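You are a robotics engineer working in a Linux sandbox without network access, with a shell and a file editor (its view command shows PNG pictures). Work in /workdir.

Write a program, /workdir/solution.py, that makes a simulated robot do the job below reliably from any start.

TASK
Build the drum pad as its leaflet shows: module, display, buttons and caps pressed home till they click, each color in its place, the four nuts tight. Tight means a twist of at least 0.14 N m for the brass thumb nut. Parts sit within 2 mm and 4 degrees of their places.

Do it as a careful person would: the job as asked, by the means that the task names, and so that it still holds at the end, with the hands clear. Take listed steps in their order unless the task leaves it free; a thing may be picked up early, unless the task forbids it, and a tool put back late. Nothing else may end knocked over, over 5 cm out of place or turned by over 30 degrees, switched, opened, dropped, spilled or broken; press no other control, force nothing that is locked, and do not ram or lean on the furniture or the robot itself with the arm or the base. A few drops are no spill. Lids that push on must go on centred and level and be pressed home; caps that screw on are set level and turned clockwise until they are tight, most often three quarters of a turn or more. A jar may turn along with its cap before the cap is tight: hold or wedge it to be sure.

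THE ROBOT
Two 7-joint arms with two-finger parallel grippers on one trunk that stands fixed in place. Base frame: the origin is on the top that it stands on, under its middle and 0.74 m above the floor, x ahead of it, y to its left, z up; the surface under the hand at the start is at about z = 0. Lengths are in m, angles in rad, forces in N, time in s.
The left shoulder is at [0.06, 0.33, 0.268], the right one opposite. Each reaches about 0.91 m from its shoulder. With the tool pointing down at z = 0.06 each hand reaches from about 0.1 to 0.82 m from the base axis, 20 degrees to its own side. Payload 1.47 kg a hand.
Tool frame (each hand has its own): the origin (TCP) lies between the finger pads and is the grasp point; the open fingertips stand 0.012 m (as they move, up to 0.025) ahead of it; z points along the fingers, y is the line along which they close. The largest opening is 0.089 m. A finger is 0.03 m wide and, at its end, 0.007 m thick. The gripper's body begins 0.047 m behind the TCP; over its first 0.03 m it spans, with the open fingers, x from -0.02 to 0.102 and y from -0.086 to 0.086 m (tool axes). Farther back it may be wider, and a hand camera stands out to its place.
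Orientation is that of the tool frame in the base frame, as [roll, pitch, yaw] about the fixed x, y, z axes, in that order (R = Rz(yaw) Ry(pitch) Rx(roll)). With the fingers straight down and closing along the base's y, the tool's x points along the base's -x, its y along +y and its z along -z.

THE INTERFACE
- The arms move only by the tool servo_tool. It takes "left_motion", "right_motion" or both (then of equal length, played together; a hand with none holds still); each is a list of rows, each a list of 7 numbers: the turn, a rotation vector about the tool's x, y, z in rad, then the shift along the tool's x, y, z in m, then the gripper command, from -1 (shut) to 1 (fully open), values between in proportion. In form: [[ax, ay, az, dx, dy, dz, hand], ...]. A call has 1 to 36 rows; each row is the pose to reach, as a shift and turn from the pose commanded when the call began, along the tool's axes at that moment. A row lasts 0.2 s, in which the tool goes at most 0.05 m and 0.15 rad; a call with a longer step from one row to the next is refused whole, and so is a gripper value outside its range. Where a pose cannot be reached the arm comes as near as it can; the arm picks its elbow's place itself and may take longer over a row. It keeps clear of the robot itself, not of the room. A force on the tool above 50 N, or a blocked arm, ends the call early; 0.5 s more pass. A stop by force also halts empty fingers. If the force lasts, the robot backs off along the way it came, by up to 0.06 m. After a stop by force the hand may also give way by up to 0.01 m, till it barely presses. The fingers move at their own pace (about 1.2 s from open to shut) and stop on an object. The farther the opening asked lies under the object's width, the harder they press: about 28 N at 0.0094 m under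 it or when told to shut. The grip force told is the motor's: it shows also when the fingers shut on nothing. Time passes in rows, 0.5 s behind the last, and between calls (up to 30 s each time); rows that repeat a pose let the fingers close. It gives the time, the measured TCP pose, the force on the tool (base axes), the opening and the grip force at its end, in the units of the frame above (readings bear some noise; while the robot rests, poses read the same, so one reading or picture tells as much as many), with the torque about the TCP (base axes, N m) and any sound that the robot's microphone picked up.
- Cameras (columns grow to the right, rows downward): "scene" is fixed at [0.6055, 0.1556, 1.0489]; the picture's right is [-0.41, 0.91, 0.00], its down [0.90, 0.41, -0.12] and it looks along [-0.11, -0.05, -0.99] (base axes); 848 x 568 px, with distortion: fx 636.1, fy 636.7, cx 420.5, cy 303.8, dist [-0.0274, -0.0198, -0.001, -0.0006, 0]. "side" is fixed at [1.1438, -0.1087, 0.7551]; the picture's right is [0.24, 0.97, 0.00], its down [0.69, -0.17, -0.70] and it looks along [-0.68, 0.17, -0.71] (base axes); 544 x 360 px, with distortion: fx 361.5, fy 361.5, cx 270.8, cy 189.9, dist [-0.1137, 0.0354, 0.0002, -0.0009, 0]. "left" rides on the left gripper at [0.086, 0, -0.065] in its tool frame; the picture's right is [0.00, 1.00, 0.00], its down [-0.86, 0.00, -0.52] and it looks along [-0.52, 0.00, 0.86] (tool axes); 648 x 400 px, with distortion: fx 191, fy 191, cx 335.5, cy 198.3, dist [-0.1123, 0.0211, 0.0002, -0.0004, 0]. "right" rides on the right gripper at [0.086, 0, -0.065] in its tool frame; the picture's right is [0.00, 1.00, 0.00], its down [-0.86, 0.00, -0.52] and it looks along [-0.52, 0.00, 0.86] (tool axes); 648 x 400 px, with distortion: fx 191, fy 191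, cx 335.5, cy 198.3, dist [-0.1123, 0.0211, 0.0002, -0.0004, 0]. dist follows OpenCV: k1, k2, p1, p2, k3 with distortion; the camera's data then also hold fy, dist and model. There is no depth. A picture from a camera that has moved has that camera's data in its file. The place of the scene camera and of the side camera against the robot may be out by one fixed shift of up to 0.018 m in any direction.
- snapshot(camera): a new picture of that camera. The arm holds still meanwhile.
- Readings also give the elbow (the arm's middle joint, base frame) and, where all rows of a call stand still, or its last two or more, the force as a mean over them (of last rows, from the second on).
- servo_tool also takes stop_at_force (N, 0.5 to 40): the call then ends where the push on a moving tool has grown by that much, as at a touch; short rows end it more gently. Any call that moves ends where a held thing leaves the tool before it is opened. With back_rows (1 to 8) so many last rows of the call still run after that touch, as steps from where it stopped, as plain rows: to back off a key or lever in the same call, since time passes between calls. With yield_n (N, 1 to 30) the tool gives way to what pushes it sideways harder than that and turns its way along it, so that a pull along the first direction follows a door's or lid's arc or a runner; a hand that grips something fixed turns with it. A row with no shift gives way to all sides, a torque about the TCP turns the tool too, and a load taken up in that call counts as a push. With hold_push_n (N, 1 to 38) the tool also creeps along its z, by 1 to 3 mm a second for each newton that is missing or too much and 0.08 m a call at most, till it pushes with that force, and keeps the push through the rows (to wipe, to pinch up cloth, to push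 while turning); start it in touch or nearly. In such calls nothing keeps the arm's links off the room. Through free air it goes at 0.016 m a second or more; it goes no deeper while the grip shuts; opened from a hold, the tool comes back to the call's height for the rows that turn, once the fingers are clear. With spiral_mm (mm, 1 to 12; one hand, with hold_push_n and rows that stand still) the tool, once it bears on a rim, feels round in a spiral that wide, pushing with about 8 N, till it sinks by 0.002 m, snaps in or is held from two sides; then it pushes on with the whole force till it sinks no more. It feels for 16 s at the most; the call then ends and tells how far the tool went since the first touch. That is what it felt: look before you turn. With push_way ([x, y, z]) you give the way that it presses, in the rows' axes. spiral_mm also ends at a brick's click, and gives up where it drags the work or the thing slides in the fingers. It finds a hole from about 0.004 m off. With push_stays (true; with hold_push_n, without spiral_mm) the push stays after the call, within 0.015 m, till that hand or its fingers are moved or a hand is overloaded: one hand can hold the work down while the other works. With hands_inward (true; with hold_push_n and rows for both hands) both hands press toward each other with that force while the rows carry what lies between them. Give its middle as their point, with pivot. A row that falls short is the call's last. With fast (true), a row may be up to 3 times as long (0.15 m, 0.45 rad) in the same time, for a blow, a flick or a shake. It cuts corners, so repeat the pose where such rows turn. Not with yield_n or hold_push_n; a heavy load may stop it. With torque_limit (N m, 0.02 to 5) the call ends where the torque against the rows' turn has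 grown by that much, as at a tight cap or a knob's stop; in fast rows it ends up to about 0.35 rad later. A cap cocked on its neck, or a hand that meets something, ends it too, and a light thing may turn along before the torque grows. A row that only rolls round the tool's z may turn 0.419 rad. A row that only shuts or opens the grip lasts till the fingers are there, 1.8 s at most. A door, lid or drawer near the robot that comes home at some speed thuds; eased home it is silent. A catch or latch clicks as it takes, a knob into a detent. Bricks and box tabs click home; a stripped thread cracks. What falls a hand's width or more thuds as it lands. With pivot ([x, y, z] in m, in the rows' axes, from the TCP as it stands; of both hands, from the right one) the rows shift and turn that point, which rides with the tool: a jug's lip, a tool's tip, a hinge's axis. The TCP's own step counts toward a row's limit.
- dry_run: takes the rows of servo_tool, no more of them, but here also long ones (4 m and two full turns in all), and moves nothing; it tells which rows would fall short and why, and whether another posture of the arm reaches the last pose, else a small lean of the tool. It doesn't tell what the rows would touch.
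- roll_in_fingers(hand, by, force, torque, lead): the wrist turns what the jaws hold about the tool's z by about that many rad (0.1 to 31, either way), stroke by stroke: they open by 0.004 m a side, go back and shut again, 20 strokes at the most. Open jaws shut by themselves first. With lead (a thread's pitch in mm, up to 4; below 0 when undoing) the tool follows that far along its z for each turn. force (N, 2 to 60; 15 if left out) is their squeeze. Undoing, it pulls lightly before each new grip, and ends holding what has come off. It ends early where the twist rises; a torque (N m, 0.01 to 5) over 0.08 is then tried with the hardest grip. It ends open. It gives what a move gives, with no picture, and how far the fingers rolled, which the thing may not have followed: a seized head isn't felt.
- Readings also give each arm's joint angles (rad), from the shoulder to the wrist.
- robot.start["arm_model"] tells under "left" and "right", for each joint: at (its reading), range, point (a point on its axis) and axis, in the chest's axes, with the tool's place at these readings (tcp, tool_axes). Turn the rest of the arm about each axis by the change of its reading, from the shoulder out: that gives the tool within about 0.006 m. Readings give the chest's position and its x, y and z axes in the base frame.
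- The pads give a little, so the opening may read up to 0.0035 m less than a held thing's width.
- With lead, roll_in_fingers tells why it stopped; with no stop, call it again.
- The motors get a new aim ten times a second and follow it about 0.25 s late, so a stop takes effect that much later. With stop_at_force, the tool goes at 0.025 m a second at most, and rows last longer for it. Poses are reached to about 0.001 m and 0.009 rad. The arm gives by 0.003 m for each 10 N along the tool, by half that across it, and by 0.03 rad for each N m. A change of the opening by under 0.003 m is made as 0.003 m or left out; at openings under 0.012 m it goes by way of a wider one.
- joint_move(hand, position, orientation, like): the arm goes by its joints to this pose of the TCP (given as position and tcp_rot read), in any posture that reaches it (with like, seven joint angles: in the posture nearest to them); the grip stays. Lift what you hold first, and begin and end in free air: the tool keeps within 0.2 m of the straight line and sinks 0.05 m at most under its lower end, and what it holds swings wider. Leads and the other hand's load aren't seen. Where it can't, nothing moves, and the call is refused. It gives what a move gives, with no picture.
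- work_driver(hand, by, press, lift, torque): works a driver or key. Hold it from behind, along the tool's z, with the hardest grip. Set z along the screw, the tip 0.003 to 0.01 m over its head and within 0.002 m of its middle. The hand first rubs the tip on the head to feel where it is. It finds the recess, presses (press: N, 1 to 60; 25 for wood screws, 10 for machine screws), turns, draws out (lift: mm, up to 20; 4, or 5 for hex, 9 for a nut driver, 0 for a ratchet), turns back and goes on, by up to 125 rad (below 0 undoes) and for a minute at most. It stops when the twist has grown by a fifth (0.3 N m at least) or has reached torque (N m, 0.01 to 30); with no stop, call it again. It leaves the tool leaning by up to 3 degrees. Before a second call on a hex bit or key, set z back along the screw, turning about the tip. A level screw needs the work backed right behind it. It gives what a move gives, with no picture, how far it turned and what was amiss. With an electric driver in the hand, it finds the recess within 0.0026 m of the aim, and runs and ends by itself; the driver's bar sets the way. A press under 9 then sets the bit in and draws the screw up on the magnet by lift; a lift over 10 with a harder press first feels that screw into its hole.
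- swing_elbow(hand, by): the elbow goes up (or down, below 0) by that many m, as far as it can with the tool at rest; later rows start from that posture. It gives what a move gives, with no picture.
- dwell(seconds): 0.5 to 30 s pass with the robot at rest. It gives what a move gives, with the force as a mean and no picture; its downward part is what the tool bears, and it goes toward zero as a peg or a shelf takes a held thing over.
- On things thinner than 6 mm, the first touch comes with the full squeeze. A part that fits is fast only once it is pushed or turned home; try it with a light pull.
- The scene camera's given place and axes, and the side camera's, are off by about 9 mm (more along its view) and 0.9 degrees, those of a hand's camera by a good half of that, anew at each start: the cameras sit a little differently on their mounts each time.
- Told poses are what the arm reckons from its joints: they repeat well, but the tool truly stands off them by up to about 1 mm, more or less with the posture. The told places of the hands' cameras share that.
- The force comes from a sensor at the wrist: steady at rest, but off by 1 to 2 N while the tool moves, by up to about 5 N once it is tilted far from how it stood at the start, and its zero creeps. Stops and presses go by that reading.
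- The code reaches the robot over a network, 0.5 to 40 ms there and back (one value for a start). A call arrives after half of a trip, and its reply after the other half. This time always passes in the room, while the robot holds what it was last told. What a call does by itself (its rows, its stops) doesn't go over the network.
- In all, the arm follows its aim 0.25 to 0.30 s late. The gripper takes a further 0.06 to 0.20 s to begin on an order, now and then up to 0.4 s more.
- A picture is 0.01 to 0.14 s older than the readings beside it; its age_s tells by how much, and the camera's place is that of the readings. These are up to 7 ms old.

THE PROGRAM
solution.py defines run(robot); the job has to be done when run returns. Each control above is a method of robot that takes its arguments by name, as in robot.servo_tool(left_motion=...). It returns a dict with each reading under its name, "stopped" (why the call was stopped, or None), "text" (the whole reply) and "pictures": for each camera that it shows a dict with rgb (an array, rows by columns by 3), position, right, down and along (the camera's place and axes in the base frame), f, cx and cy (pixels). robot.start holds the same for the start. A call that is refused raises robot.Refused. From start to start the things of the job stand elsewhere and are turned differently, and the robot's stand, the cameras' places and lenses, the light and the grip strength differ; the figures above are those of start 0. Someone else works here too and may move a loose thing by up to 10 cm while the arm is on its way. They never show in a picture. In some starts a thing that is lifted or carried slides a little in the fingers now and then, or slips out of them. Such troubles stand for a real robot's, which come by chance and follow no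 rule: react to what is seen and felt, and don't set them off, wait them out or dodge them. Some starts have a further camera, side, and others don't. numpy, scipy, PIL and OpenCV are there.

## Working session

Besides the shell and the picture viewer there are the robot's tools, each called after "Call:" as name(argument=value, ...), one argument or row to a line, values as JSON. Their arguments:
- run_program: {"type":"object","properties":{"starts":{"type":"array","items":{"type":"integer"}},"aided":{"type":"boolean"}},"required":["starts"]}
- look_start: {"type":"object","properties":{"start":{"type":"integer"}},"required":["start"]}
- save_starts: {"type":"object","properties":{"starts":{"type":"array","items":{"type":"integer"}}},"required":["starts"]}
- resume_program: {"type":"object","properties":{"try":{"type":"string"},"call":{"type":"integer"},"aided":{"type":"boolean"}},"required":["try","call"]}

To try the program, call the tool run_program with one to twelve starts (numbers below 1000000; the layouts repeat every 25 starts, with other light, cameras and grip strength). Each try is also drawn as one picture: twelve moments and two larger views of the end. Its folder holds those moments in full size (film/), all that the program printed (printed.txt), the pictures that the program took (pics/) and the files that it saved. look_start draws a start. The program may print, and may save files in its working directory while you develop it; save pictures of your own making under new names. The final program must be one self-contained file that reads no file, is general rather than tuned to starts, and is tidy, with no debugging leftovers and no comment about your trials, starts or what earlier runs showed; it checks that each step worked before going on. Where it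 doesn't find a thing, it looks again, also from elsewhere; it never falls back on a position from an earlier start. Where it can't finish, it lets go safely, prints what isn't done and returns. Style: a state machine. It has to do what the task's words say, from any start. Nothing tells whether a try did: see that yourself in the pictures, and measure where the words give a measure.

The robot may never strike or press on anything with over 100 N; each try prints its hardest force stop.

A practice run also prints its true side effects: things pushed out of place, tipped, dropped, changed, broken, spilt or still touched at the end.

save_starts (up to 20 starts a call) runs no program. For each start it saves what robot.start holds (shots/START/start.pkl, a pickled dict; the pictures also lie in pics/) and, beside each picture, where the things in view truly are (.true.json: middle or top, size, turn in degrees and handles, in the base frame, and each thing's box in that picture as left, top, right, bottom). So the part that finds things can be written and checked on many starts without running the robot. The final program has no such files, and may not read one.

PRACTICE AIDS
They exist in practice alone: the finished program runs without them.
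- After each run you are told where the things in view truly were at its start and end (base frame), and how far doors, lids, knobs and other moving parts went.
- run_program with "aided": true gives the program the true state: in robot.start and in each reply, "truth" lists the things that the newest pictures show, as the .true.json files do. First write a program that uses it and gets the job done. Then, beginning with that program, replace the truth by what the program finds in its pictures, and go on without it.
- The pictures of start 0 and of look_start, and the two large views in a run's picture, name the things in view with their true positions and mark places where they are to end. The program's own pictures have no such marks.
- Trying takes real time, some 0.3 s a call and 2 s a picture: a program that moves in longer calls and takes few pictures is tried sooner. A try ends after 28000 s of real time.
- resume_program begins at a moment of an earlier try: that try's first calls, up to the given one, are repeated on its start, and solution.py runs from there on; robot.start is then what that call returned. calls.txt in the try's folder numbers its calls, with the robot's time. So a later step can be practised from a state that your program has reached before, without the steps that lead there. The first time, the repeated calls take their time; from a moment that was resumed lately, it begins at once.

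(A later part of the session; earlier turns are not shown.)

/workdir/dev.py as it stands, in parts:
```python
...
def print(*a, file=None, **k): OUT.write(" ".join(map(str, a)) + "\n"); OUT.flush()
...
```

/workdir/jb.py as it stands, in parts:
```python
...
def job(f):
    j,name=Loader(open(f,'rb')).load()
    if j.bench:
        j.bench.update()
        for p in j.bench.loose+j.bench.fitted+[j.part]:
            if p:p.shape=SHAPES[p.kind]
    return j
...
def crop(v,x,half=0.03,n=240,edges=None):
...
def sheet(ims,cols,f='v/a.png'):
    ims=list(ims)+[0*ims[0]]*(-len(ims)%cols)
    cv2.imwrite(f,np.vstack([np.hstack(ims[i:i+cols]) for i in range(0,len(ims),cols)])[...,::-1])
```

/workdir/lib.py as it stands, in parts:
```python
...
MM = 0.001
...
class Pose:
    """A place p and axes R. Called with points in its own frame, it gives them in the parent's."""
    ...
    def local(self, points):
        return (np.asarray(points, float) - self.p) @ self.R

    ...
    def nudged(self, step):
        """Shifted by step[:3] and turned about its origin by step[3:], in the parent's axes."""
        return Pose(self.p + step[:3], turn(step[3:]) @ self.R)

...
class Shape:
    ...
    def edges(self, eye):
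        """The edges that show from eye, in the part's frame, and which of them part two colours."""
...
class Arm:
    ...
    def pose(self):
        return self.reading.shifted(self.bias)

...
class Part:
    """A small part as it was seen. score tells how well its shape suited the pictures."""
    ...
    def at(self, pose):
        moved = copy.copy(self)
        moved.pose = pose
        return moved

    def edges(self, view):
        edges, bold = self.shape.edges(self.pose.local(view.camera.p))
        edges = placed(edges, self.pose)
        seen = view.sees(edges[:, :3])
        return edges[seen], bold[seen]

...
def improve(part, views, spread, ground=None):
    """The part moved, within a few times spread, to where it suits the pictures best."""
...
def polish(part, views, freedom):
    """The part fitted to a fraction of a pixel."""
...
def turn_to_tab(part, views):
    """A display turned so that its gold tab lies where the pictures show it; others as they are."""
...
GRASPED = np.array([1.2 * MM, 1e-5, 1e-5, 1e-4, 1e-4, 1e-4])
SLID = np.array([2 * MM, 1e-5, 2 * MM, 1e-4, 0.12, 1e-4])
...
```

```bash
cd /workdir; cat > ih.py <<'E'
from jb import *
class A: pass
def load(kind=None):
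    D=pickle.load(open('inhand.pkl','rb'));R=[]
    for d,k,kd,col,held,v,t,tool in D:
        if kind and kd!=kind: continue
        j=job(d+'/st/%d_fit_part.pkl'%k); side=calls_side(d,j)
        v.arm=j.arm; v.rgb=v.rgb.astype(np.float32);v.tints={c:x.astype(np.float32) for c,x in v.tints.items()};v.fields=[f.astype(np.float32) for f in v.fields];v.shade=v.shade.astype(np.float32)
        R.append((d,k,Part(kd,col,held),v,t,tool))
    return R
def calls_side(d,j):return j.arm.side
E
cat > t22.py <<'E'
from ih import *
R=load('button');ims=[]
for d,k,p,v,t,tool in R[::5][:8]:
    print(d,k,p.pose.p/MM,t and t['tilt'])
    ims.append(crop(v,p.pose.p,0.028,400,p.edges(v)[0]))
sheet(ims,4)
E
OMP_NUM_THREADS=1 python3 t22.py
```

```text
runs/017_start25 258 [-0.22  0.   38.27] 1
runs/017_start25 371 [ 0.27  0.   38.06] 0
runs/017_start31 243 [-0.21  0.   37.81] 0
runs/017_start34 92 [ 0.07  0.   38.5 ] 0
runs/017_start34 241 [ 0.74  0.   37.81] 1
runs/017_start34 403 [-0.3   0.   37.92] 1
runs/017_start35 300 [ 0.12  0.   37.68] 0
runs/017_start37 407 [ 0.19  0.   37.68] 0
```

View /workdir/v/a.png

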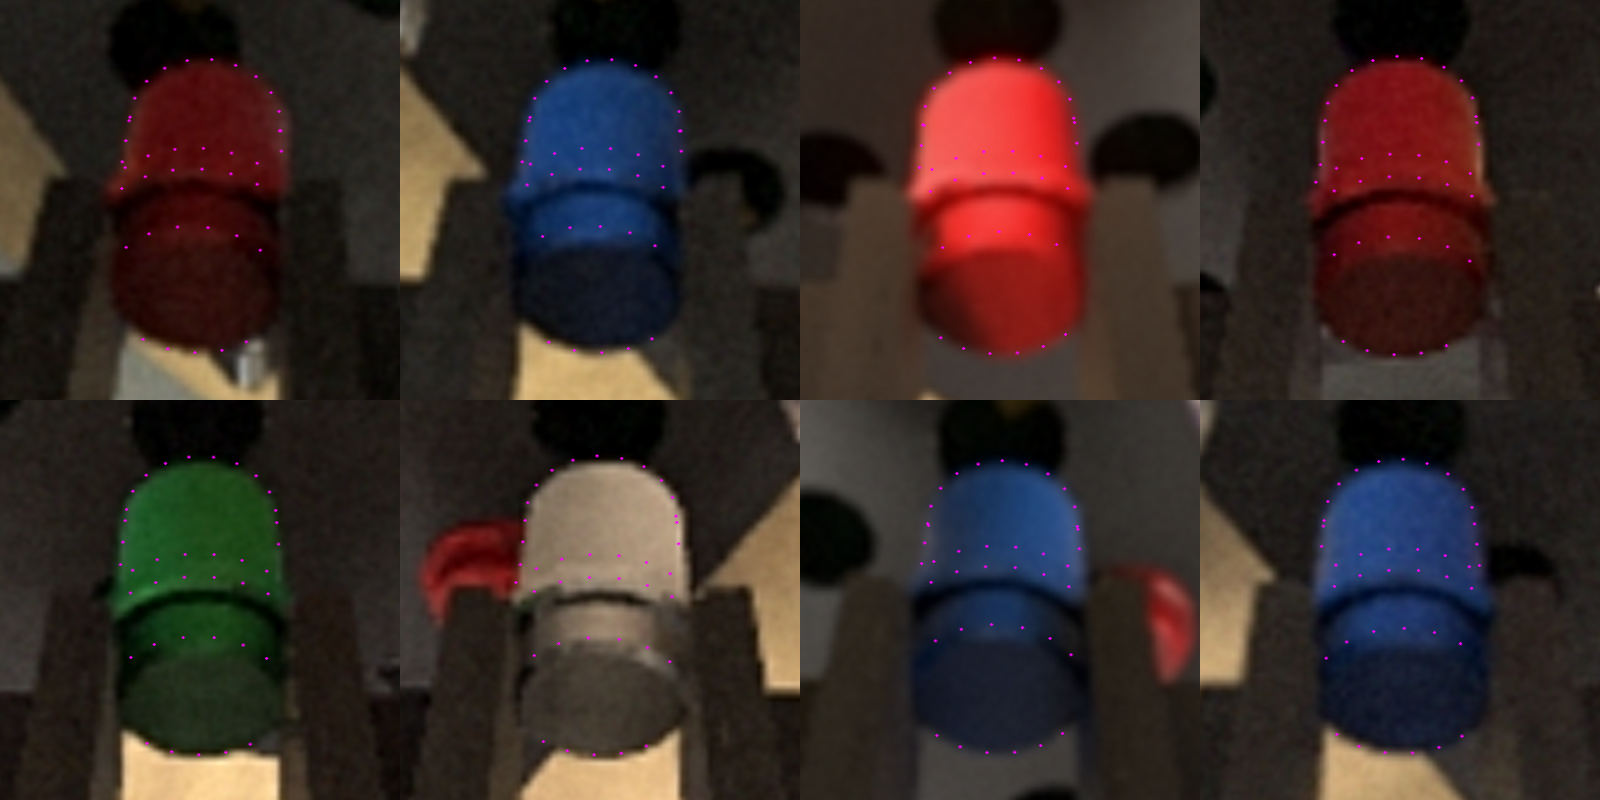

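```bash
cd /workdir; cat > t23.py <<'E'
from ih import *
import lib
R=load()
E0=Part.edges
def outline(s,view):
    e,b=E0(s,view);return e[b],b[b]
for mode in ('all','outline'):
  Part.edges=E0 if mode=='all' else outline
  for kind in ('button','cap','nut','display','module'):
    rows=[]
    for d,k,p,v,t,tool in R:
        if p.kind!=kind:continue
        row=[]
        for pert in ([0,0,0,0,0,0],[0,0,-3*MM,0,0,0],[0,0,0,0,0.14,0],[0,0,0,0,-0.14,0]):
            P=Pose((0,0,0.02))*Pose().nudged(np.array(pert,float))*Pose((0,0,-0.02))*p.pose
            q=turn_to_tab(p.at(P),[v])
            kept=polish(improve(q,[v],GRASPED),[v],GRASPED);slid=improve(q,[v],SLID)
            row+=[kept.score,slid.score-kept.score,(kept.pose.p-P.p)[0]/MM]
        rows.append(row)
    rows=np.array(rows);print(mode,kind,len(rows));print(np.percentile(rows,[0,10,50,90,100],axis=0))
E
OMP_NUM_THREADS=1 python3 t23.py
```

```text
all button 39
[[ 0.56  0.05 -3.55  0.52  0.03  1.02  0.6  -0.02 -4.54  0.41  0.08 -3.64]
 [ 0.63  0.06 -0.74  0.63  0.08  1.26  0.73  0.01 -3.93  0.49  0.12  1.58]
 [ 0.72  0.13 -0.31  0.72  0.12  2.94  0.79  0.04 -2.12  0.6   0.26  3.97]
 [ 0.79  0.17  0.27  0.78  0.2   3.34  0.87  0.09 -1.5   0.7   0.35  5.36]
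 [ 0.88  0.2   1.28  0.87  0.21  3.61  0.92  0.11 -1.37  0.74  0.44  6.28]]
all cap 22
[[-0.11 -0.04 -1.82 -0.11 -0.06 -1.84 -0.09 -0.04 -1.14 -0.12  0.   -3.06]
 [ 0.48 -0.01 -0.51  0.46  0.01  2.16  0.45 -0.   -0.9   0.48  0.02  0.21]
 [ 0.57  0.03  0.18  0.58  0.04  2.65  0.56  0.02 -0.35  0.54  0.07  0.71]
 [ 0.71  0.08  0.48  0.7   0.1   3.37  0.69  0.11  0.09  0.67  0.14  1.2 ]
 [ 0.75  0.1   0.9   0.72  0.13  3.41  0.71  0.13  1.47  0.75  0.2   1.48]]
all nut 5
[[ 0.82 -0.01 -0.93  0.78  0.04  2.32  0.83 -0.01 -0.36  0.74  0.05 -1.04]
 [ 0.83 -0.01 -0.79  0.8   0.04  2.39  0.85 -0.01 -0.22  0.75  0.06 -0.98]
 [ 0.87 -0.   -0.52  0.84  0.05  2.58  0.9  -0.    0.13  0.78  0.1  -0.33]
 [ 0.88  0.04 -0.02  0.88  0.07  3.    0.92  0.02  0.4   0.82  0.13  0.1 ]
 [ 0.89  0.04 -0.02  0.9   0.08  3.07  0.93  0.02  0.4   0.84  0.14  0.32]]
all display 4
[[ 0.37  0.   -2.53  0.37  0.02 -0.02  0.33  0.04 -1.44  0.32  0.   -3.25]
 [ 0.4   0.   -1.87  0.38  0.02  0.75  0.34  0.07 -0.84  0.32  0.03 -2.4 ]
 [ 0.49  0.01 -0.33  0.45  0.05  2.67  0.39  0.14  0.72  0.37  0.12 -0.27]
 [ 0.53  0.06  0.13  0.52  0.08  3.31  0.42  0.17  1.33  0.46  0.19  0.29]
 [ 0.54  0.09  0.31  0.53  0.09  3.53  0.43  0.18  1.53  0.48  0.2   0.48]]
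all module 22
[[ 0.18  0.   -1.81  0.18 -0.01  1.54  0.09  0.07 -2.88  0.25  0.01 -4.45]
 [ 0.25  0.01 -1.09  0.28  0.    1.65  0.18  0.08 -1.08  0.28  0.01 -2.89]
 [ 0.47  0.03 -0.36  0.49  0.02  2.28  0.33  0.16 -0.08  0.41  0.05 -2.06]
 [ 0.56  0.08  0.45  0.56  0.06  3.09  0.5   0.24  1.14  0.52  0.16 -1.36]
 [ 0.64  0.11  0.61  0.65  0.08  3.28  0.52  0.25  2.82  0.55  0.2  -1.17]]
outline button 39
[[ 0.64 -0.04 -0.98  0.62 -0.01  1.17  0.6   0.01 -4.59  0.59  0.    0.9 ]
 [ 0.72 -0.01 -0.64  0.75  0.01  1.68  0.72  0.04 -3.97  0.63  0.04  2.83]
 [ 0.85  0.01 -0.09  0.82  0.04  3.21  0.79  0.08 -2.11  0.71  0.15  3.97]
 [ 0.92  0.07  1.27  0.91  0.07  3.6   0.85  0.11 -1.57  0.8   0.22  5.26]
 [ 0.97  0.11  2.32  0.95  0.13  3.95  0.9   0.15 -1.34  0.85  0.26  6.2 ]]
outline cap 22
[[-0.14 -0.04 -0.47 -0.19 -0.02 -1.27 -0.14 -0.04 -1.02 -0.14 -0.05  0.09]
 [ 0.58 -0.03 -0.35  0.54  0.    2.26  0.57 -0.01 -0.91  0.59 -0.04  0.49]
 [ 0.72  0.01  0.21  0.7   0.04  2.89  0.72  0.01 -0.31  0.74  0.01  0.82]
 [ 0.96  0.08  0.54  0.88  0.12  3.43  0.92  0.08  0.1   0.96  0.07  1.34]
 [ 1.    0.14  3.9   0.98  0.16  3.78  0.99  0.12  2.92  0.99  0.17  5.24]]
outline nut 5
[[ 0.96 -0.01 -0.88  0.95 -0.04  2.38  0.85  0.02 -0.34  0.86  0.01 -0.87]
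 [ 0.96 -0.   -0.74  0.96 -0.02  2.43  0.89  0.02 -0.23  0.88  0.02 -0.72]
 [ 1.    0.01 -0.47  0.99  0.02  2.6   0.96  0.04  0.13  0.94  0.07 -0.29]
 [ 1.04  0.01 -0.02  1.01  0.07  3.01  1.01  0.1   0.41  0.98  0.1   0.19]
 [ 1.04  0.01 -0.01  1.01  0.07  3.1   1.03  0.12  0.41  0.99  0.11  0.37]]
outline display 4
[[ 0.32  0.   -2.51  0.36  0.   -0.04  0.26  0.11 -1.46  0.32  0.   -3.14]
 [ 0.36  0.   -1.86  0.37  0.01  0.75  0.28  0.12 -0.86  0.33  0.03 -2.31]
 [ 0.48  0.   -0.3   0.43  0.03  2.68  0.33  0.17  0.69  0.37  0.12 -0.26]
 [ 0.51  0.08  0.14  0.51  0.1   3.34  0.37  0.2   1.35  0.46  0.16  0.25]
 [ 0.52  0.11  0.31  0.52  0.12  3.58  0.38  0.22  1.56  0.49  0.17  0.42]]
outline module 22
[[ 0.18  0.   -1.81  0.18 -0.01  1.54  0.09  0.07 -2.88  0.25  0.01 -4.45]
 [ 0.25  0.01 -1.09  0.28  0.    1.65  0.18  0.08 -1.08  0.28  0.01 -2.89]
 [ 0.47  0.03 -0.36  0.49  0.02  2.28  0.33  0.16 -0.08  0.41  0.05 -2.06]
 [ 0.56  0.08  0.45  0.56  0.06  3.09  0.5   0.24  1.14  0.52  0.16 -1.36]
 [ 0.64  0.11  0.61  0.65  0.08  3.28  0.52  0.25  2.82  0.55  0.2  -1.17]]
```

```bash
cd /workdir; cat > t24.py <<'E'
from ih import *
R=load('button')+load('cap')
E0=Part.edges
def outline(s,view):
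    e,b=E0(s,view);return e[b],b[b]
Part.edges=outline
ims=[]
for d,k,p,v,t,tool in R:
    kept=polish(improve(p,[v],GRASPED),[v],GRASPED)
    dx=(kept.pose.p-p.pose.p)[0]/MM
    tx=(tool.local(np.array(t['centre']))-p.pose.p)/MM if t else None
    print(d[-11:],k,p.kind,p.colour,'sc %.2f dx %.2f'%(kept.score,dx),tx,t and t['tilt'])
    if abs(dx)>0.9: ims.append(crop(v,p.pose.p,0.028,300,kept.edges(v)[0]))
sheet(ims,4)
E
OMP_NUM_THREADS=1 python3 t24.py
```

```text
017_start25 258 button red sc 0.91 dx -0.09 [-0.71  0.79 -0.66] 1
017_start25 306 button blue sc 0.88 dx 0.17 [-1.42 -0.93  0.75] 0
017_start25 322 button blue sc 0.92 dx 1.14 [-0.88 -1.03  0.66] 0
017_start25 338 button blue sc 0.91 dx 0.02 [-0.49 -0.84  0.46] 0
017_start25 355 button blue sc 0.90 dx 1.63 [ 0.41 -0.16  0.25] 0
017_start25 371 button blue sc 0.89 dx 1.23 [-0.35  0.16 -0.04] 0
017_start27 260 button red sc 0.90 dx 0.38 [ 0.42  0.76 -0.45] 1
017_start27 277 button red sc 0.83 dx 0.61 [-0.06 -0.33 -0.25] 0
017_start27 294 button red sc 0.83 dx 0.26 [-0.33  0.02 -0.34] 0
017_start27 310 button red sc 0.83 dx -0.33 [-0.33  0.22  0.25] 0
017_start31 243 button red sc 0.75 dx -0.36 [-1.   -0.78 -0.45] 0
017_start31 259 button red sc 0.69 dx 0.69 [-0.68 -0.36  0.35] 1
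017_start31 276 button red sc 0.75 dx -0.44 [-0.93 -0.56 -0.44] 0
017_start31 293 button red sc 0.73 dx 0.04 [-0.46 -0.26 -0.64] 0
017_start31 309 button red sc 0.78 dx -0.34 [-0.59 -1.12 -1.04] 0
017_start34 92 button red sc 0.89 dx -0.38 [ 0.1   0.5  -0.94] 0
017_start34 108 button red sc 0.93 dx -0.53 [-0.2  -0.59 -0.45] 2
017_start34 178 button yellow sc 0.67 dx -0.33 [0.26 0.42 0.35] 0
017_start34 194 button yellow sc 0.65 dx -0.63 [-0.49  0.76  0.14] 1
017_start34 211 button yellow sc 0.64 dx -0.51 [ 0.34  0.22 -0.74] 1
017_start34 241 button green sc 0.87 dx -0.71 [-0.15  0.03 -0.85] 1
017_start34 293 button blue sc 0.85 dx -0.09 [0.08 0.44 0.25] 1
017_start34 351 button white sc 0.78 dx -0.03 [-0.25 -0.08  0.24] 0
017_start34 370 button white sc 0.81 dx -0.71 [-0.3   0.73  0.15] 0
017_start34 386 button white sc 0.81 dx -0.55 [-0.78  0.41 -0.05] 1
017_start34 403 button white sc 0.82 dx -0.73 [-0.81  0.36 -0.26] 1
017_start34 453 button white sc 0.74 dx -0.98 [ 0.15  0.46 -0.05] 1
017_start35 216 button red sc 0.80 dx -0.57 [-0.46 -1.02 -0.15] 1
017_start35 234 button red sc 0.97 dx -0.17 [ 0.59 -1.26  0.07] 0
017_start35 283 button blue sc 0.85 dx -0.10 [0.17 1.13 0.15] 0
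017_start35 300 button blue sc 0.86 dx 0.11 [ 0.33  1.05 -0.34] 0
017_start35 318 button blue sc 0.85 dx -0.19 [ 0.74  1.61 -0.75] 1
017_start35 336 button blue sc 0.84 dx 0.57 [0.38 1.46 0.05] 0
017_start37 344 button red sc 0.88 dx 0.07 [-0.26  1.59  0.65] 0
017_start37 390 button blue sc 0.93 dx 0.84 [ 0.12  1.35 -0.44] 0
017_start37 407 button blue sc 0.95 dx 1.44 [ 0.18  0.35 -0.44] 0
017_start37 424 button blue sc 0.88 dx 2.32 [0.49 0.89 0.16] 0
017_start37 441 button blue sc 0.89 dx 0.38 [0.98 0.61 0.46] 1
017_start37 457 button blue sc 0.89 dx 2.20 [-0.27  1.17  0.35] 1
017_start25 105 cap red sc 1.00 dx 0.51 None None
017_start25 141 cap yellow sc 0.58 dx 0.29 None None
017_start25 171 cap green sc 0.80 dx -0.18 None None
017_start25 212 cap blue sc 0.68 dx 0.04 None None
017_start27 104 cap red sc 0.74 dx 0.21 None None
017_start27 138 cap yellow sc 0.61 dx 0.85 None None
017_start27 191 cap green sc 0.75 dx 0.21 None None
017_start27 219 cap blue sc 0.70 dx 0.22 None None
017_start31 89 cap red sc 0.90 dx -0.00 None None
017_start31 129 cap yellow sc 0.61 dx 0.16 None None
017_start31 172 cap green sc 0.70 dx 0.34 None None
017_start31 196 cap blue sc 0.79 dx 0.21 None None
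017_start35 86 cap red sc 0.96 dx -0.45 None None
017_start35 121 cap yellow sc 0.52 dx -0.37 None None
017_start35 143 cap green sc 0.79 dx 0.50 None None
017_start35 163 cap blue sc 0.73 dx 0.22 None None
017_start36 95 cap red sc 0.68 dx -0.09 None None
017_start36 123 cap yellow sc -0.14 dx 3.90 None None
017_start37 179 cap red sc 0.97 dx -0.47 None None
017_start37 223 cap yellow sc 0.60 dx -0.09 None None
017_start37 267 cap green sc 0.90 dx 0.54 None None
017_start37 303 cap blue sc 0.71 dx 0.24 None None
```

View /workdir/v/a.png

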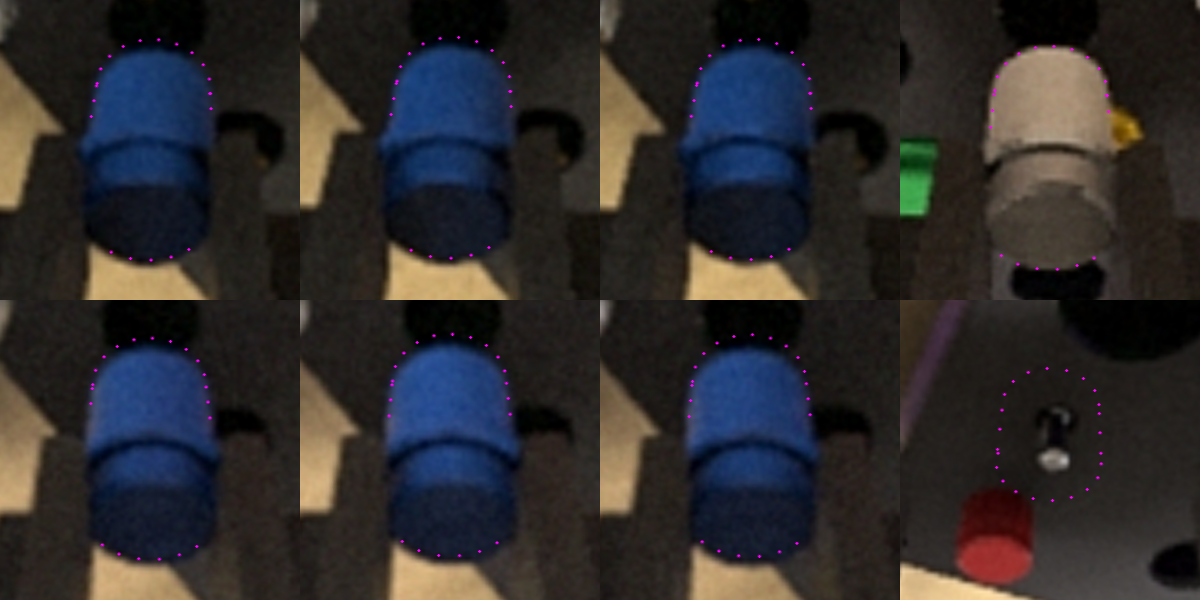

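```bash
cd /workdir; ./lg 17 36 112 135; ./lg 17 36 | sed -n '24,50p' | cut -c1-140; ./lg 17 36 | tail -22 | cut -c1-140
```

```text
 #112 166.3 r n1 [ 433.8 -181.5 84.4] w18.8 F [-0.4, 0.3, -0.8] Tz -0.01 
 pressed calls 10 over floor 0.7 True
 height -1.3 clicked True xy [-0.31 -0.09]
 #113 167.4 r n1 [ 433.4 -181.9 84.9] w26.0 F [-0.4, 0.1, -0.4] Tz -0.01 
STATE #113 167.4 press the red cap at (-72, 52) wall 870
STATE #113 167.4 inspect the yellow cap at (-38, 52) wall 870
 #114 168.5 r n1 [ 433.3 -181.7 89.7] w26.0 F [-0.4, 0.2, -0.1] Tz -0.02 
 #115 171.9 r n13 [ 530.7 -542.2 63. ] w56.0 F [-0.8, -0.1, 0.6] Tz -0.06 
 #116 look right
 #117 174.8 r n9 [ 639.6 -459.3 90.3] w56.0 F [-0.6, 0.2, -0.1] Tz -0.01 
 #118 176.0 r swing n0 [ 639.5 -459.3 90.5] w56.0 F [-0.4, 0.1, -0.3] Tz -0.01 {hand: right, by: 0.3} 
 #119 look right
 part sc 0.71 lead 0.21 tilt 0 r FIT c0.5 pick(l0 r0) put(l0 R0.42) 
STATE #119 176.0 take_part the yellow cap at (-38, 52) wall 882
 #120 179.5 r n2 [ 639.5 -459.3 90.4] w26.0 F [-0.4, 0.0, -0.3] Tz -0.01 
 #121 180.6 r swing n0 [ 639.5 -459.3 90.4] w26.0 F [-0.4, 0.1, -0.4] Tz -0.01 {hand: right, by: 0.3} 
 #122 183.5 r n11 [ 640. -458.9 39.4] w26.0 F [0.1, 0.2, -0.5] Tz -0.01 {saf: 6} 
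 #123 184.8 r n1 [ 640. -458.9 39.4] w18.8 F [0.0, 0.2, -0.4] Tz -0.02 
STATE #123 184.8 fit_part the yellow cap at (-38, 52) wall 892
 #124 187.1 r n10 [ 432.9 -147.3 112.8] w0.0 F [-0.1, 0.3, -0.1] Tz 0.0 {row 8: the held thing left the tool; the commanded pose is now the measured }
SETBACK the yellow cap at (-38, 52) the right arm was stopped on its way
Setback with the yellow cap at (-38, 52): the right arm was stopped on its way.
STATE #124 187.1 recover the yellow cap at (-38, 52) wall 897
 #125 188.2 r n2 [ 433.2 -147.1 112.9] w0.0 F [0.2, 0.0, -0.4] Tz 0.0 
 #126 189.1 r n1 [ 432.5 -147.3 123.1] w0.0 F [-0.3, 0.6, -0.5] Tz -0.01 
 #127 191.7 r n9 [ 304.5 -443.9 359.2] w88.8 F [0.0, 0.4, -1.0] Tz -0.01 
STATE #127 191.7 inspect the yellow cap at (-38, 52) wall 901
 #128 195.0 r n10 [ 424.7 -130.4 104.2] w56.0 F [-0.4, 0.2, -0.3] Tz -0.02 
 #129 look right
 #130 198.3 r n9 [ 451.3 -142.1 104.3] w56.0 F [0.0, 0.4, -0.2] Tz -0.01 
 #131 look right
 #132 201.6 r n9 [ 439.1 -201.4 154.2] w56.0 F [0.3, 0.1, -0.4] Tz 0.01 
 #133 look right
 #134 206.1 r n17 [ 379.6 -143.2 154.2] w56.0 F [-0.3, 0.2, -0.2] Tz -0.02 
 #135 look right
STATE #135 206.1 inspect the yellow cap at (-38, 52) wall 925
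 in_fingers sc 0.57 askew 0 [-0.1 0. 0. -0. -0. -0. ]
 held [-0.38 0.02 22.64] [-0. 0. -0.16] 
 board ERR [ 1.13 0.57 -20. ] tilt 0.0/0 yaw -0.05
 plate ERR [ 0.13 -0.43 2. ] tilt 0.0/0 yaw -0.05
 pressed calls 10 over floor 0.7 True
 height -1.3 clicked True xy [-0.31 -0.09]
#113 167.4 press the red cap at (-72, 52)
#113 167.4 inspect the yellow cap at (-38, 52)
 part sc 0.71 lead 0.21 tilt 0 r FIT c0.5 pick(l0 r0) put(l0 R0.42) 
#119 176.0 take_part the yellow cap at (-38, 52)
#123 184.8 fit_part the yellow cap at (-38, 52)
SETBACK the yellow cap at (-38, 52) the right arm was stopped on its way
#124 187.1 recover the yellow cap at (-38, 52)
#127 191.7 inspect the yellow cap at (-38, 52)
#135 206.1 inspect the yellow cap at (-38, 52)
#143 222.0 inspect the yellow cap at (-38, 52)
#151 235.9 inspect the yellow cap at (-38, 52)
#159 250.2 inspect the yellow cap at (-38, 52)
#167 264.0 inspect the yellow cap at (-38, 52)
#175 280.3 inspect the yellow cap at (-38, 52)
#183 299.9 inspect the yellow cap at (-38, 52)
#191 315.6 inspect the yellow cap at (-38, 52)
#199 332.8 inspect the yellow cap at (-38, 52)
#207 351.2 inspect the yellow cap at (-38, 52)
#215 367.6 inspect the yellow cap at (-38, 52)
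#223 383.8 inspect the yellow cap at (-38, 52)
#231 401.1 inspect the yellow cap at (-38, 52)
#279 494.4 inspect the yellow cap at (-38, 52)
#287 510.1 inspect the yellow cap at (-38, 52)
#295 524.1 inspect the yellow cap at (-38, 52)
#303 540.1 inspect the yellow cap at (-38, 52)
#311 553.5 inspect the yellow cap at (-38, 52)
#319 570.1 inspect the yellow cap at (-38, 52)
#327 584.5 inspect the yellow cap at (-38, 52)
#335 599.3 inspect the yellow cap at (-38, 52)
#343 613.1 inspect the yellow cap at (-38, 52)
#351 629.3 inspect the yellow cap at (-38, 52)
#359 643.4 inspect the yellow cap at (-38, 52)
#367 661.7 inspect the yellow cap at (-38, 52)
#375 678.6 inspect the yellow cap at (-38, 52)
#383 694.0 inspect the yellow cap at (-38, 52)
#391 710.6 inspect the yellow cap at (-38, 52)
#399 729.3 inspect the yellow cap at (-38, 52)
#407 744.1 inspect the yellow cap at (-38, 52)
#415 759.5 inspect the yellow cap at (-38, 52)
#423 773.6 inspect the yellow cap at (-38, 52)
#431 790.0 inspect the yellow cap at (-38, 52)
Not done: the yellow cap at (-38, 52), the green cap at (38, 52), the blue cap at (72, 52), the red button at (24, -50), the blue button at 
END 803.6.5484 ['the yellow cap at (-38, 52)', 'the green cap at (38, 52)', 'the blue cap at (72, 52)', 'the red button at (24, -50)', 'the 
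```

```bash
cd /workdir; cat src/g_plan.py
```

```text
# ------------------------------------------------------------------------------------------------
# Planning
# ------------------------------------------------------------------------------------------------

HOVER = 0.05
CEILING = 0.075
GAP = 4 * MM
LEANS = np.array([-15, 70]) * DEG
BOWL = np.vstack([ring(0, 0, -60 * np.cos(a), 60 * np.sin(a), 8)[:, :3] for a in (0.3, 0.8, 1.4)])


def hand_room(relief, tools, opening):
    """For each pose, by how many mm the hand keeps clear of what's beside it; 0 if it doesn't."""
    room, skin = np.zeros(len(tools)), hand_skin(round(opening, 3))
    for first in range(0, len(tools), 200):
        left = np.arange(first, min(first + 200, len(tools)))
        points = tools[left](skin)
        for margin in (2, 3, 5, 8, 12):
            clear = (points[..., 2] - relief.widened(margin)(points) > 1.2 * MM).all(1)
            left, points = left[clear], points[clear]
            room[left] = margin
    return room


def cramped(room):
    """The cost of having so little room."""
    return np.where(room > 0, 12 / np.maximum(room, 1) ** 2, np.inf)


class Planner:
    """Finds paths, viewpoints and grasps that are in reach and clear of what's on the bench."""

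    def __init__(self, bench, arms):
        self.bench, self.arms = bench, arms

    def strain(self, arm, tools, relief):
        """A cost for each pose: low in a comfortable posture, endless if the arm can't be there."""
        if not len(tools):
            return np.zeros(0)
        joints, easy = arm.postures(tools)
        _, points, axes = arm.forward(joints)
        upper = points[:, 1:2] + np.linspace(0.2, 1, 12)[:, None] * (points[:, 2:3] - points[:, 1:2])
        inward = axes[:, 1:2] * -np.sign(axes[:, 1:2, 1:2] * arm.shoulder[1])
        edge = self.bench.leaflet(line(LEAFLET[2], LEAFLET[3], 40)[:, :3])
        gap = np.min([np.linalg.norm((upper + shift * inward)[:, :, None] - edge, axis=3).min((1, 2))
                      + slack for shift, slack in ((0.065, 0), (0, 0.012))], 0)
        wrist = np.stack([points[:, 5] + 0.025 * axes[:, 5], points[:, 5] - 0.025 * axes[:, 5],
                          points[:, 6], points[:, 6] - 0.09 * tools.R[:, :, 2],
                          0.7 * points[:, 5] + 0.3 * points[:, 3]], 1)[:, :, None] + BOWL
        hand = tools(np.vstack([box_points(*box, 0.05) for box in hand_boxes(0.06)[4:]]))
        clear = np.min([apart(hand, other.shoulder).min(1) for other in self.arms], 0)
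        easy &= (wrist[..., 2] > relief.widened(12)(wrist)).all((1, 2)) & (gap > 0.058) & (clear > 0.105)
        cost = (25 * ramp(gap, 0.08, 0.058) ** 2 + 3 * ramp(clear, 0.14, 0.1)
                + ramp(joints[:, 3], 0.9, 0.4) + ramp(joints[:, 3], 2.7, 3.1)
                + ramp(joints[:, 5], 0.7, 0.3) + ramp(np.abs(joints[:, [4, 6]]).max(1), 2.5, 3)
                + 0.08 * np.abs(joints - arm.joints)[:, [0, 4, 6]].sum(1))
        return np.where(easy, cost, np.inf)

    def access(self, arm, tools, relief, cost):
        """The cost with the strain added of coming down to each pose from above."""
        cost, possible = np.array(cost, float), np.isfinite(cost)
        cost[possible] += np.maximum(*(self.strain(arm, tools[possible].raised(by), relief)
                                       for by in (0, HOVER)))
        return cost

    def route(self, arm, goal, load):
        """A path round the shoulder from above the arm's aim to above goal, over everything."""
        relief = self.bench.obstacles()
        skin = np.vstack([hand_skin(round(max(arm.opening, arm.grip), 3)), load])
        routes = []
        for ease in (0, 0.4, 1):
            tools = arm.arc(goal, ease)
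            points = tools(skin)
            rises = (np.maximum(relief.widened(12)(points) + 0.015, CEILING) - points[..., 2]).max(1)
            rises[[0, -1]] = np.maximum(rises[[0, -1]], 0)
            tools = tools.raised(upper_hull(tools.p[:, 2] + rises) - tools.p[:, 2])
            routes.append((np.isinf(self.strain(arm, tools, relief)[1:-1]).sum(), tools))
            if not routes[-1][0]:
                break
        return list(min(routes, key=lambda route: route[0])[1])

    def viewpoint(self, arm, point, height, yaw=None, side=None, unlike=()):
        """A tool pose with the camera at height and point in the free part of its picture.

        It is turned toward yaw, looks from the direction side, or differs from the views unlike.
        """
        slants = np.array([(0, 0.25), (15, 0.1), (0, 0.7), (30, -0.1), (35, -0.5), (45, -0.8)])
        yaws, kinds = combinations(arm.azimuth(point) + np.arange(-170, 171, 20) * DEG, range(6))
        lean, ahead = slants[kinds].T
        rays = UP + ahead[:, None] * level(yaws)
        axes = pointing(yaws, lean * DEG)
        tools = Poses(point + rays * (height - point[2]) - axes @ MOUNT.p, axes)
        relief = self.bench.obstacles()
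        cost = 2 * cramped(hand_room(relief, tools.raised(-0.015), FULL_OPENING))
        if yaw is not None:
            cost += 0.5 * kinds + 4 * np.abs(wrap(yaws - yaw))
        if side is not None:
            cost += 6 * np.linalg.norm(unit(rays) - unit(UP + side), axis=1)
        for other in unlike:
            cost += 3 * ramp(np.linalg.norm(unit(rays) - unit(other - point), axis=1), 0.75, 0)
        cost += self.strain(arm, tools, relief)
        return tools[cost.argmin()] if np.isfinite(cost.min()) else None

    def carry(self, thing, seat, grasps, costs, opening, keyed=True, but=None):
        """The best plan to take what is at pose thing by one of the grasps and bring it to seat."""
        picks, puts = (Poses.of(*(pose * grasp for grasp in grasps)) for pose in (thing, seat))
        relief, plans = self.bench.obstacles(but), []
        rooms = [cramped(hand_room(relief, tools, opening)) if but else np.zeros(len(grasps))
                 for tools in (picks, puts)]
        for arm in self.arms:
            take, put = (self.access(arm, tools, relief, room + costs)
                         for tools, room in zip((picks, puts), rooms))
            change = np.abs(arm.polar(picks)[2][:, None] - arm.polar(puts)[2])
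            cost = take[:, None] + put + 0.1 * change
            if keyed:
                cost[~np.eye(len(grasps), dtype=bool)] = np.inf
            first, second = np.unravel_index(cost.argmin(), cost.shape)
            plans.append(Plan(arm, picks[first], puts[second], opening, cost.min(), True))
        return cheapest(plans)

    def for_panel(self, step):
        """The board is held by its chip, the plate by the web between two of its holes."""
        if step.kind == "board":
            opening, quarters = 0.02 + 2 * GAP, np.arange(4)
            grasps = [Pose((0, 0.019, 0.003 + tip_lead(0.02)), pointing(k * np.pi / 2)) for k in quarters]
            costs = 0.3 * (quarters % 2)
        else:
            opening, grasps, costs = 0.024 + 2 * GAP, [], [0, 1, 1, 1]
            for side, lean in ((-1, -16), (1, -16), (-1, 18), (1, 18)):
                axes = pointing(side * np.pi / 2, lean * DEG)
                corner = np.array([0, -8 - 4.5 * side / np.tan(2 * lean * DEG), -4.5]) * MM
                grasps.append(Pose(corner - axes @ [-np.sign(lean) * PAD, 0, tip_lead(0.024)], axes))
        return self.carry(self.bench.panels[step.kind], self.bench.case * step.place, grasps,
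                          np.array(costs), opening)

    @staticmethod
    def fitting_grasps(kind):
        fit, shape = FITS[kind], SHAPES[kind]
        yaws = (0, np.pi) if kind == "module" else np.arange(0, 360, 15) * DEG
        place = UP * (fit.tips - shape.height / 2 + tip_lead(fit.neck))
        return [Pose(place, pointing(yaw)) for yaw in yaws]

    def for_part(self, part, step, staged):
        """A plan to fit the part, or else to set it down so that it is nearer to that."""
        seat, grasps = self.bench.case * step.place, self.fitting_grasps(part.kind)
        plan = None
        if part.pose.tilt < 7 * DEG:
            plan = self.carry(Pose.flat(part.pose.p, part.pose.yaw), seat, grasps, np.zeros(len(grasps)),
                              FITS[part.kind].neck + 2 * GAP, bool(part.shape.box), part)
        if plan and (plan.cost < 6 or staged):
            return plan
        relief, puts = self.bench.obstacles(part), Poses.of(*(seat * grasp for grasp in grasps))
        fitters = [arm for arm in self.arms if np.isfinite(self.strain(arm, puts, relief)).any()]
        return cheapest([plan, self.staging(part, relief, fitters)])

    @staticmethod
    def moving_grasps(part):
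        """Tool poses that hold the part well enough to move it, with their widths and costs."""
        fit, pose = FITS[part.kind], part.pose
        if part.kind == "module":
            ways, widths = np.vstack([pose.R.T[:2], -pose.R.T[:2]]), np.tile([0.046, fit.width], 2)
        else:
            first = unit(np.cross(UP, pose.axis) + 1e-6 * pose.R[:, 1])
            ways = np.array([turn(pose.axis * a * DEG) @ first for a in range(0, 360, 15)])
            widths = np.full(len(ways), fit.width)
        way, lean, along, depth = combinations(
            np.flatnonzero(np.abs(ways[:, 2]) < 0.53), np.array([-15, -8, 0, 12, 25, 40, 55]) * DEG,
            np.array([6, 0, -6, -9, -12]) * MM, np.array([3, 4.5, 6, 8, 11]) * MM)
        down = unit(ways[:, 2:] * ways - UP)
        axes = np.stack([np.cross(ways, down), ways, down], 2)[way]
        axes = axes @ Rotation.from_rotvec(np.outer(lean, [0, 1, 0])).as_matrix()
        leads = np.array([tip_lead(width) for width in widths])[way]
        contact = np.c_[along, 0 * along, leads - depth]
        waist = pose(UP * (fit.waist - part.shape.height / 2))
        cost = (2.5 * ramp(depth, 8 * MM, 2 * MM) ** 2 + 1.2 * (along / (12 * MM)) ** 2
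                + 2 * np.abs(ways[way, 2]) + 0.5 * np.abs(lean) + 10 * (widths[way] - fit.width))
        return Poses(waist - np.einsum("nij,nj->ni", axes, contact), axes), widths[way], cost

    def staging(self, part, relief, fitters):
        """A plan to stand the part upright on the mat, or else to lay it where that can be done."""
        tools, widths, cost = self.moving_grasps(part)
        for width in np.unique(widths):
            cost[widths == width] += cramped(hand_room(relief, tools[widths == width], width + 2 * GAP))
        costs = np.array([self.access(arm, tools, relief, cost) for arm in self.arms])
        axis = part.pose.axis @ tools.R
        skin, hand = part.skin, hand_skin(round(widths.min(), 3))
        lying = {"button": 84, "cap": 90, "nut": 90}.get(part.kind, 0) * DEG
        options = []
        for tilt in (0, lying, -lying) if lying and part.pose.tilt > 45 * DEG else (0,):
            wanted = wrap(np.arctan2(axis[:, 0], -axis[:, 2]) - tilt)
            lean = np.clip(wanted, *LEANS)
            rest = np.abs(wanted - lean) / DEG / (12 if tilt or part.kind == "button" else 24)
            up = np.c_[np.sin(lean), 0 * lean, -np.cos(lean)]
            turned_up = np.einsum("nij,nj->ni", tools.R, up)
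            foot = (skin @ turned_up.T).min(0) - (tools.p * turned_up).sum(1)
            drop = np.maximum(foot - (hand @ up.T).min(0) + 1.5 * MM, 0)
            extra = np.where((rest < 1) & (drop < 3 * MM) & (lying > 0 or rest == 0),
                             20 * bool(tilt) + 1.5 * rest ** 2 + drop / MM + 0.5 * np.abs(lean), np.inf)
            options += [(cost[k] + extra[k], arm, k, tilt, lean[k], drop[k] - foot[k])
                        for arm, cost in zip(self.arms, costs) for k in np.flatnonzero(cost + extra < 99)]
        best, tried = None, set()
        for cost, arm, k, tilt, lean, height in sorted(options, key=lambda option: option[0]):
            if best and cost + 6 > best.cost:
                break
            if (arm, tilt, round(lean / 0.15)) not in tried:
                tried.add((arm, tilt, round(lean / 0.15)))
                plan = Plan(arm, tools[k], None, widths[k] + 2 * GAP, cost + 4, False)
                self.find_spot(plan, tools[k].inverse() * part.pose, lean, height, relief, fitters)
                best = cheapest([best, plan])
        return best

    def set_aside(self, arm, held, opening):
        """A plan to put down the part that the arm holds at the pose held."""
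        lean = np.clip(np.arctan2(held.pose.axis[0], -held.pose.axis[2]), *LEANS)
        height = -(np.vstack([held.skin, hand_skin(round(opening, 3))]) @ pointing(0, lean)[2]).min()
        plan = Plan(arm, arm.aim, None, opening, 0, False)
        self.find_spot(plan, held.pose, lean, height + 1.5 * MM, self.bench.obstacles(), [arm])
        return cheapest([plan])

    def find_spot(self, plan, held, lean, height, relief, fitters):
        """Completes a plan with a free place on the mat, where the tool stands so high over it."""
        u, v = combinations(np.arange(-0.39, 0.391, 0.03), np.arange(-0.15, 0.081, 0.025))
        spots = self.bench.mat(np.c_[u, v, 0 * u])
        around = np.vstack([ring(0, 0, 0, r, 1 + r // 2)[:, :3] for r in (0, 12, 24, 34)])
        spots = spots[(relief.widened(8)(spots[:, None] + around) < MAT + MM).all(1)]
        spot, twist = combinations(range(len(spots)), np.arange(-165, 166, 15) * DEG)
        spots = spots[spot]
        axes = pointing(plan.arm.azimuth(spots) + twist, lean)
        tools = Poses((spots - axes @ held.p) * [1, 1, 0], axes).raised(MAT + height)
        top = axes @ held.axis
        handy = [(np.abs(apart(spots, arm.shoulder) - 0.44) < 0.17)
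                 & ((top[:, 2] > 0.7) | (np.abs(wrap(heading(top) - arm.azimuth(spots))) < 2.2))
                 for arm in fitters or self.arms]
        cost = (cramped(hand_room(relief, tools, plan.opening)) * 2 + 8 * ~np.any(handy, 0)
                + 3 * apart(spots, plan.pick.p))
        cost = self.access(plan.arm, tools, relief, cost)
        plan.cost += cost.min(initial=np.inf)
        if np.isfinite(plan.cost):
            plan.put = tools[cost.argmin()]


class Plan:
    """An arm takes a thing at the tool pose pick, and at put fits it (final) or sets it down."""

    def __init__(self, arm, pick, put, opening, cost, final):
        self.arm, self.pick, self.put, self.opening = arm, pick, put, opening
        self.cost, self.final = cost, final


def cheapest(plans):
    return min((plan for plan in plans if plan and np.isfinite(plan.cost)),
               key=lambda plan: plan.cost, default=None)
```

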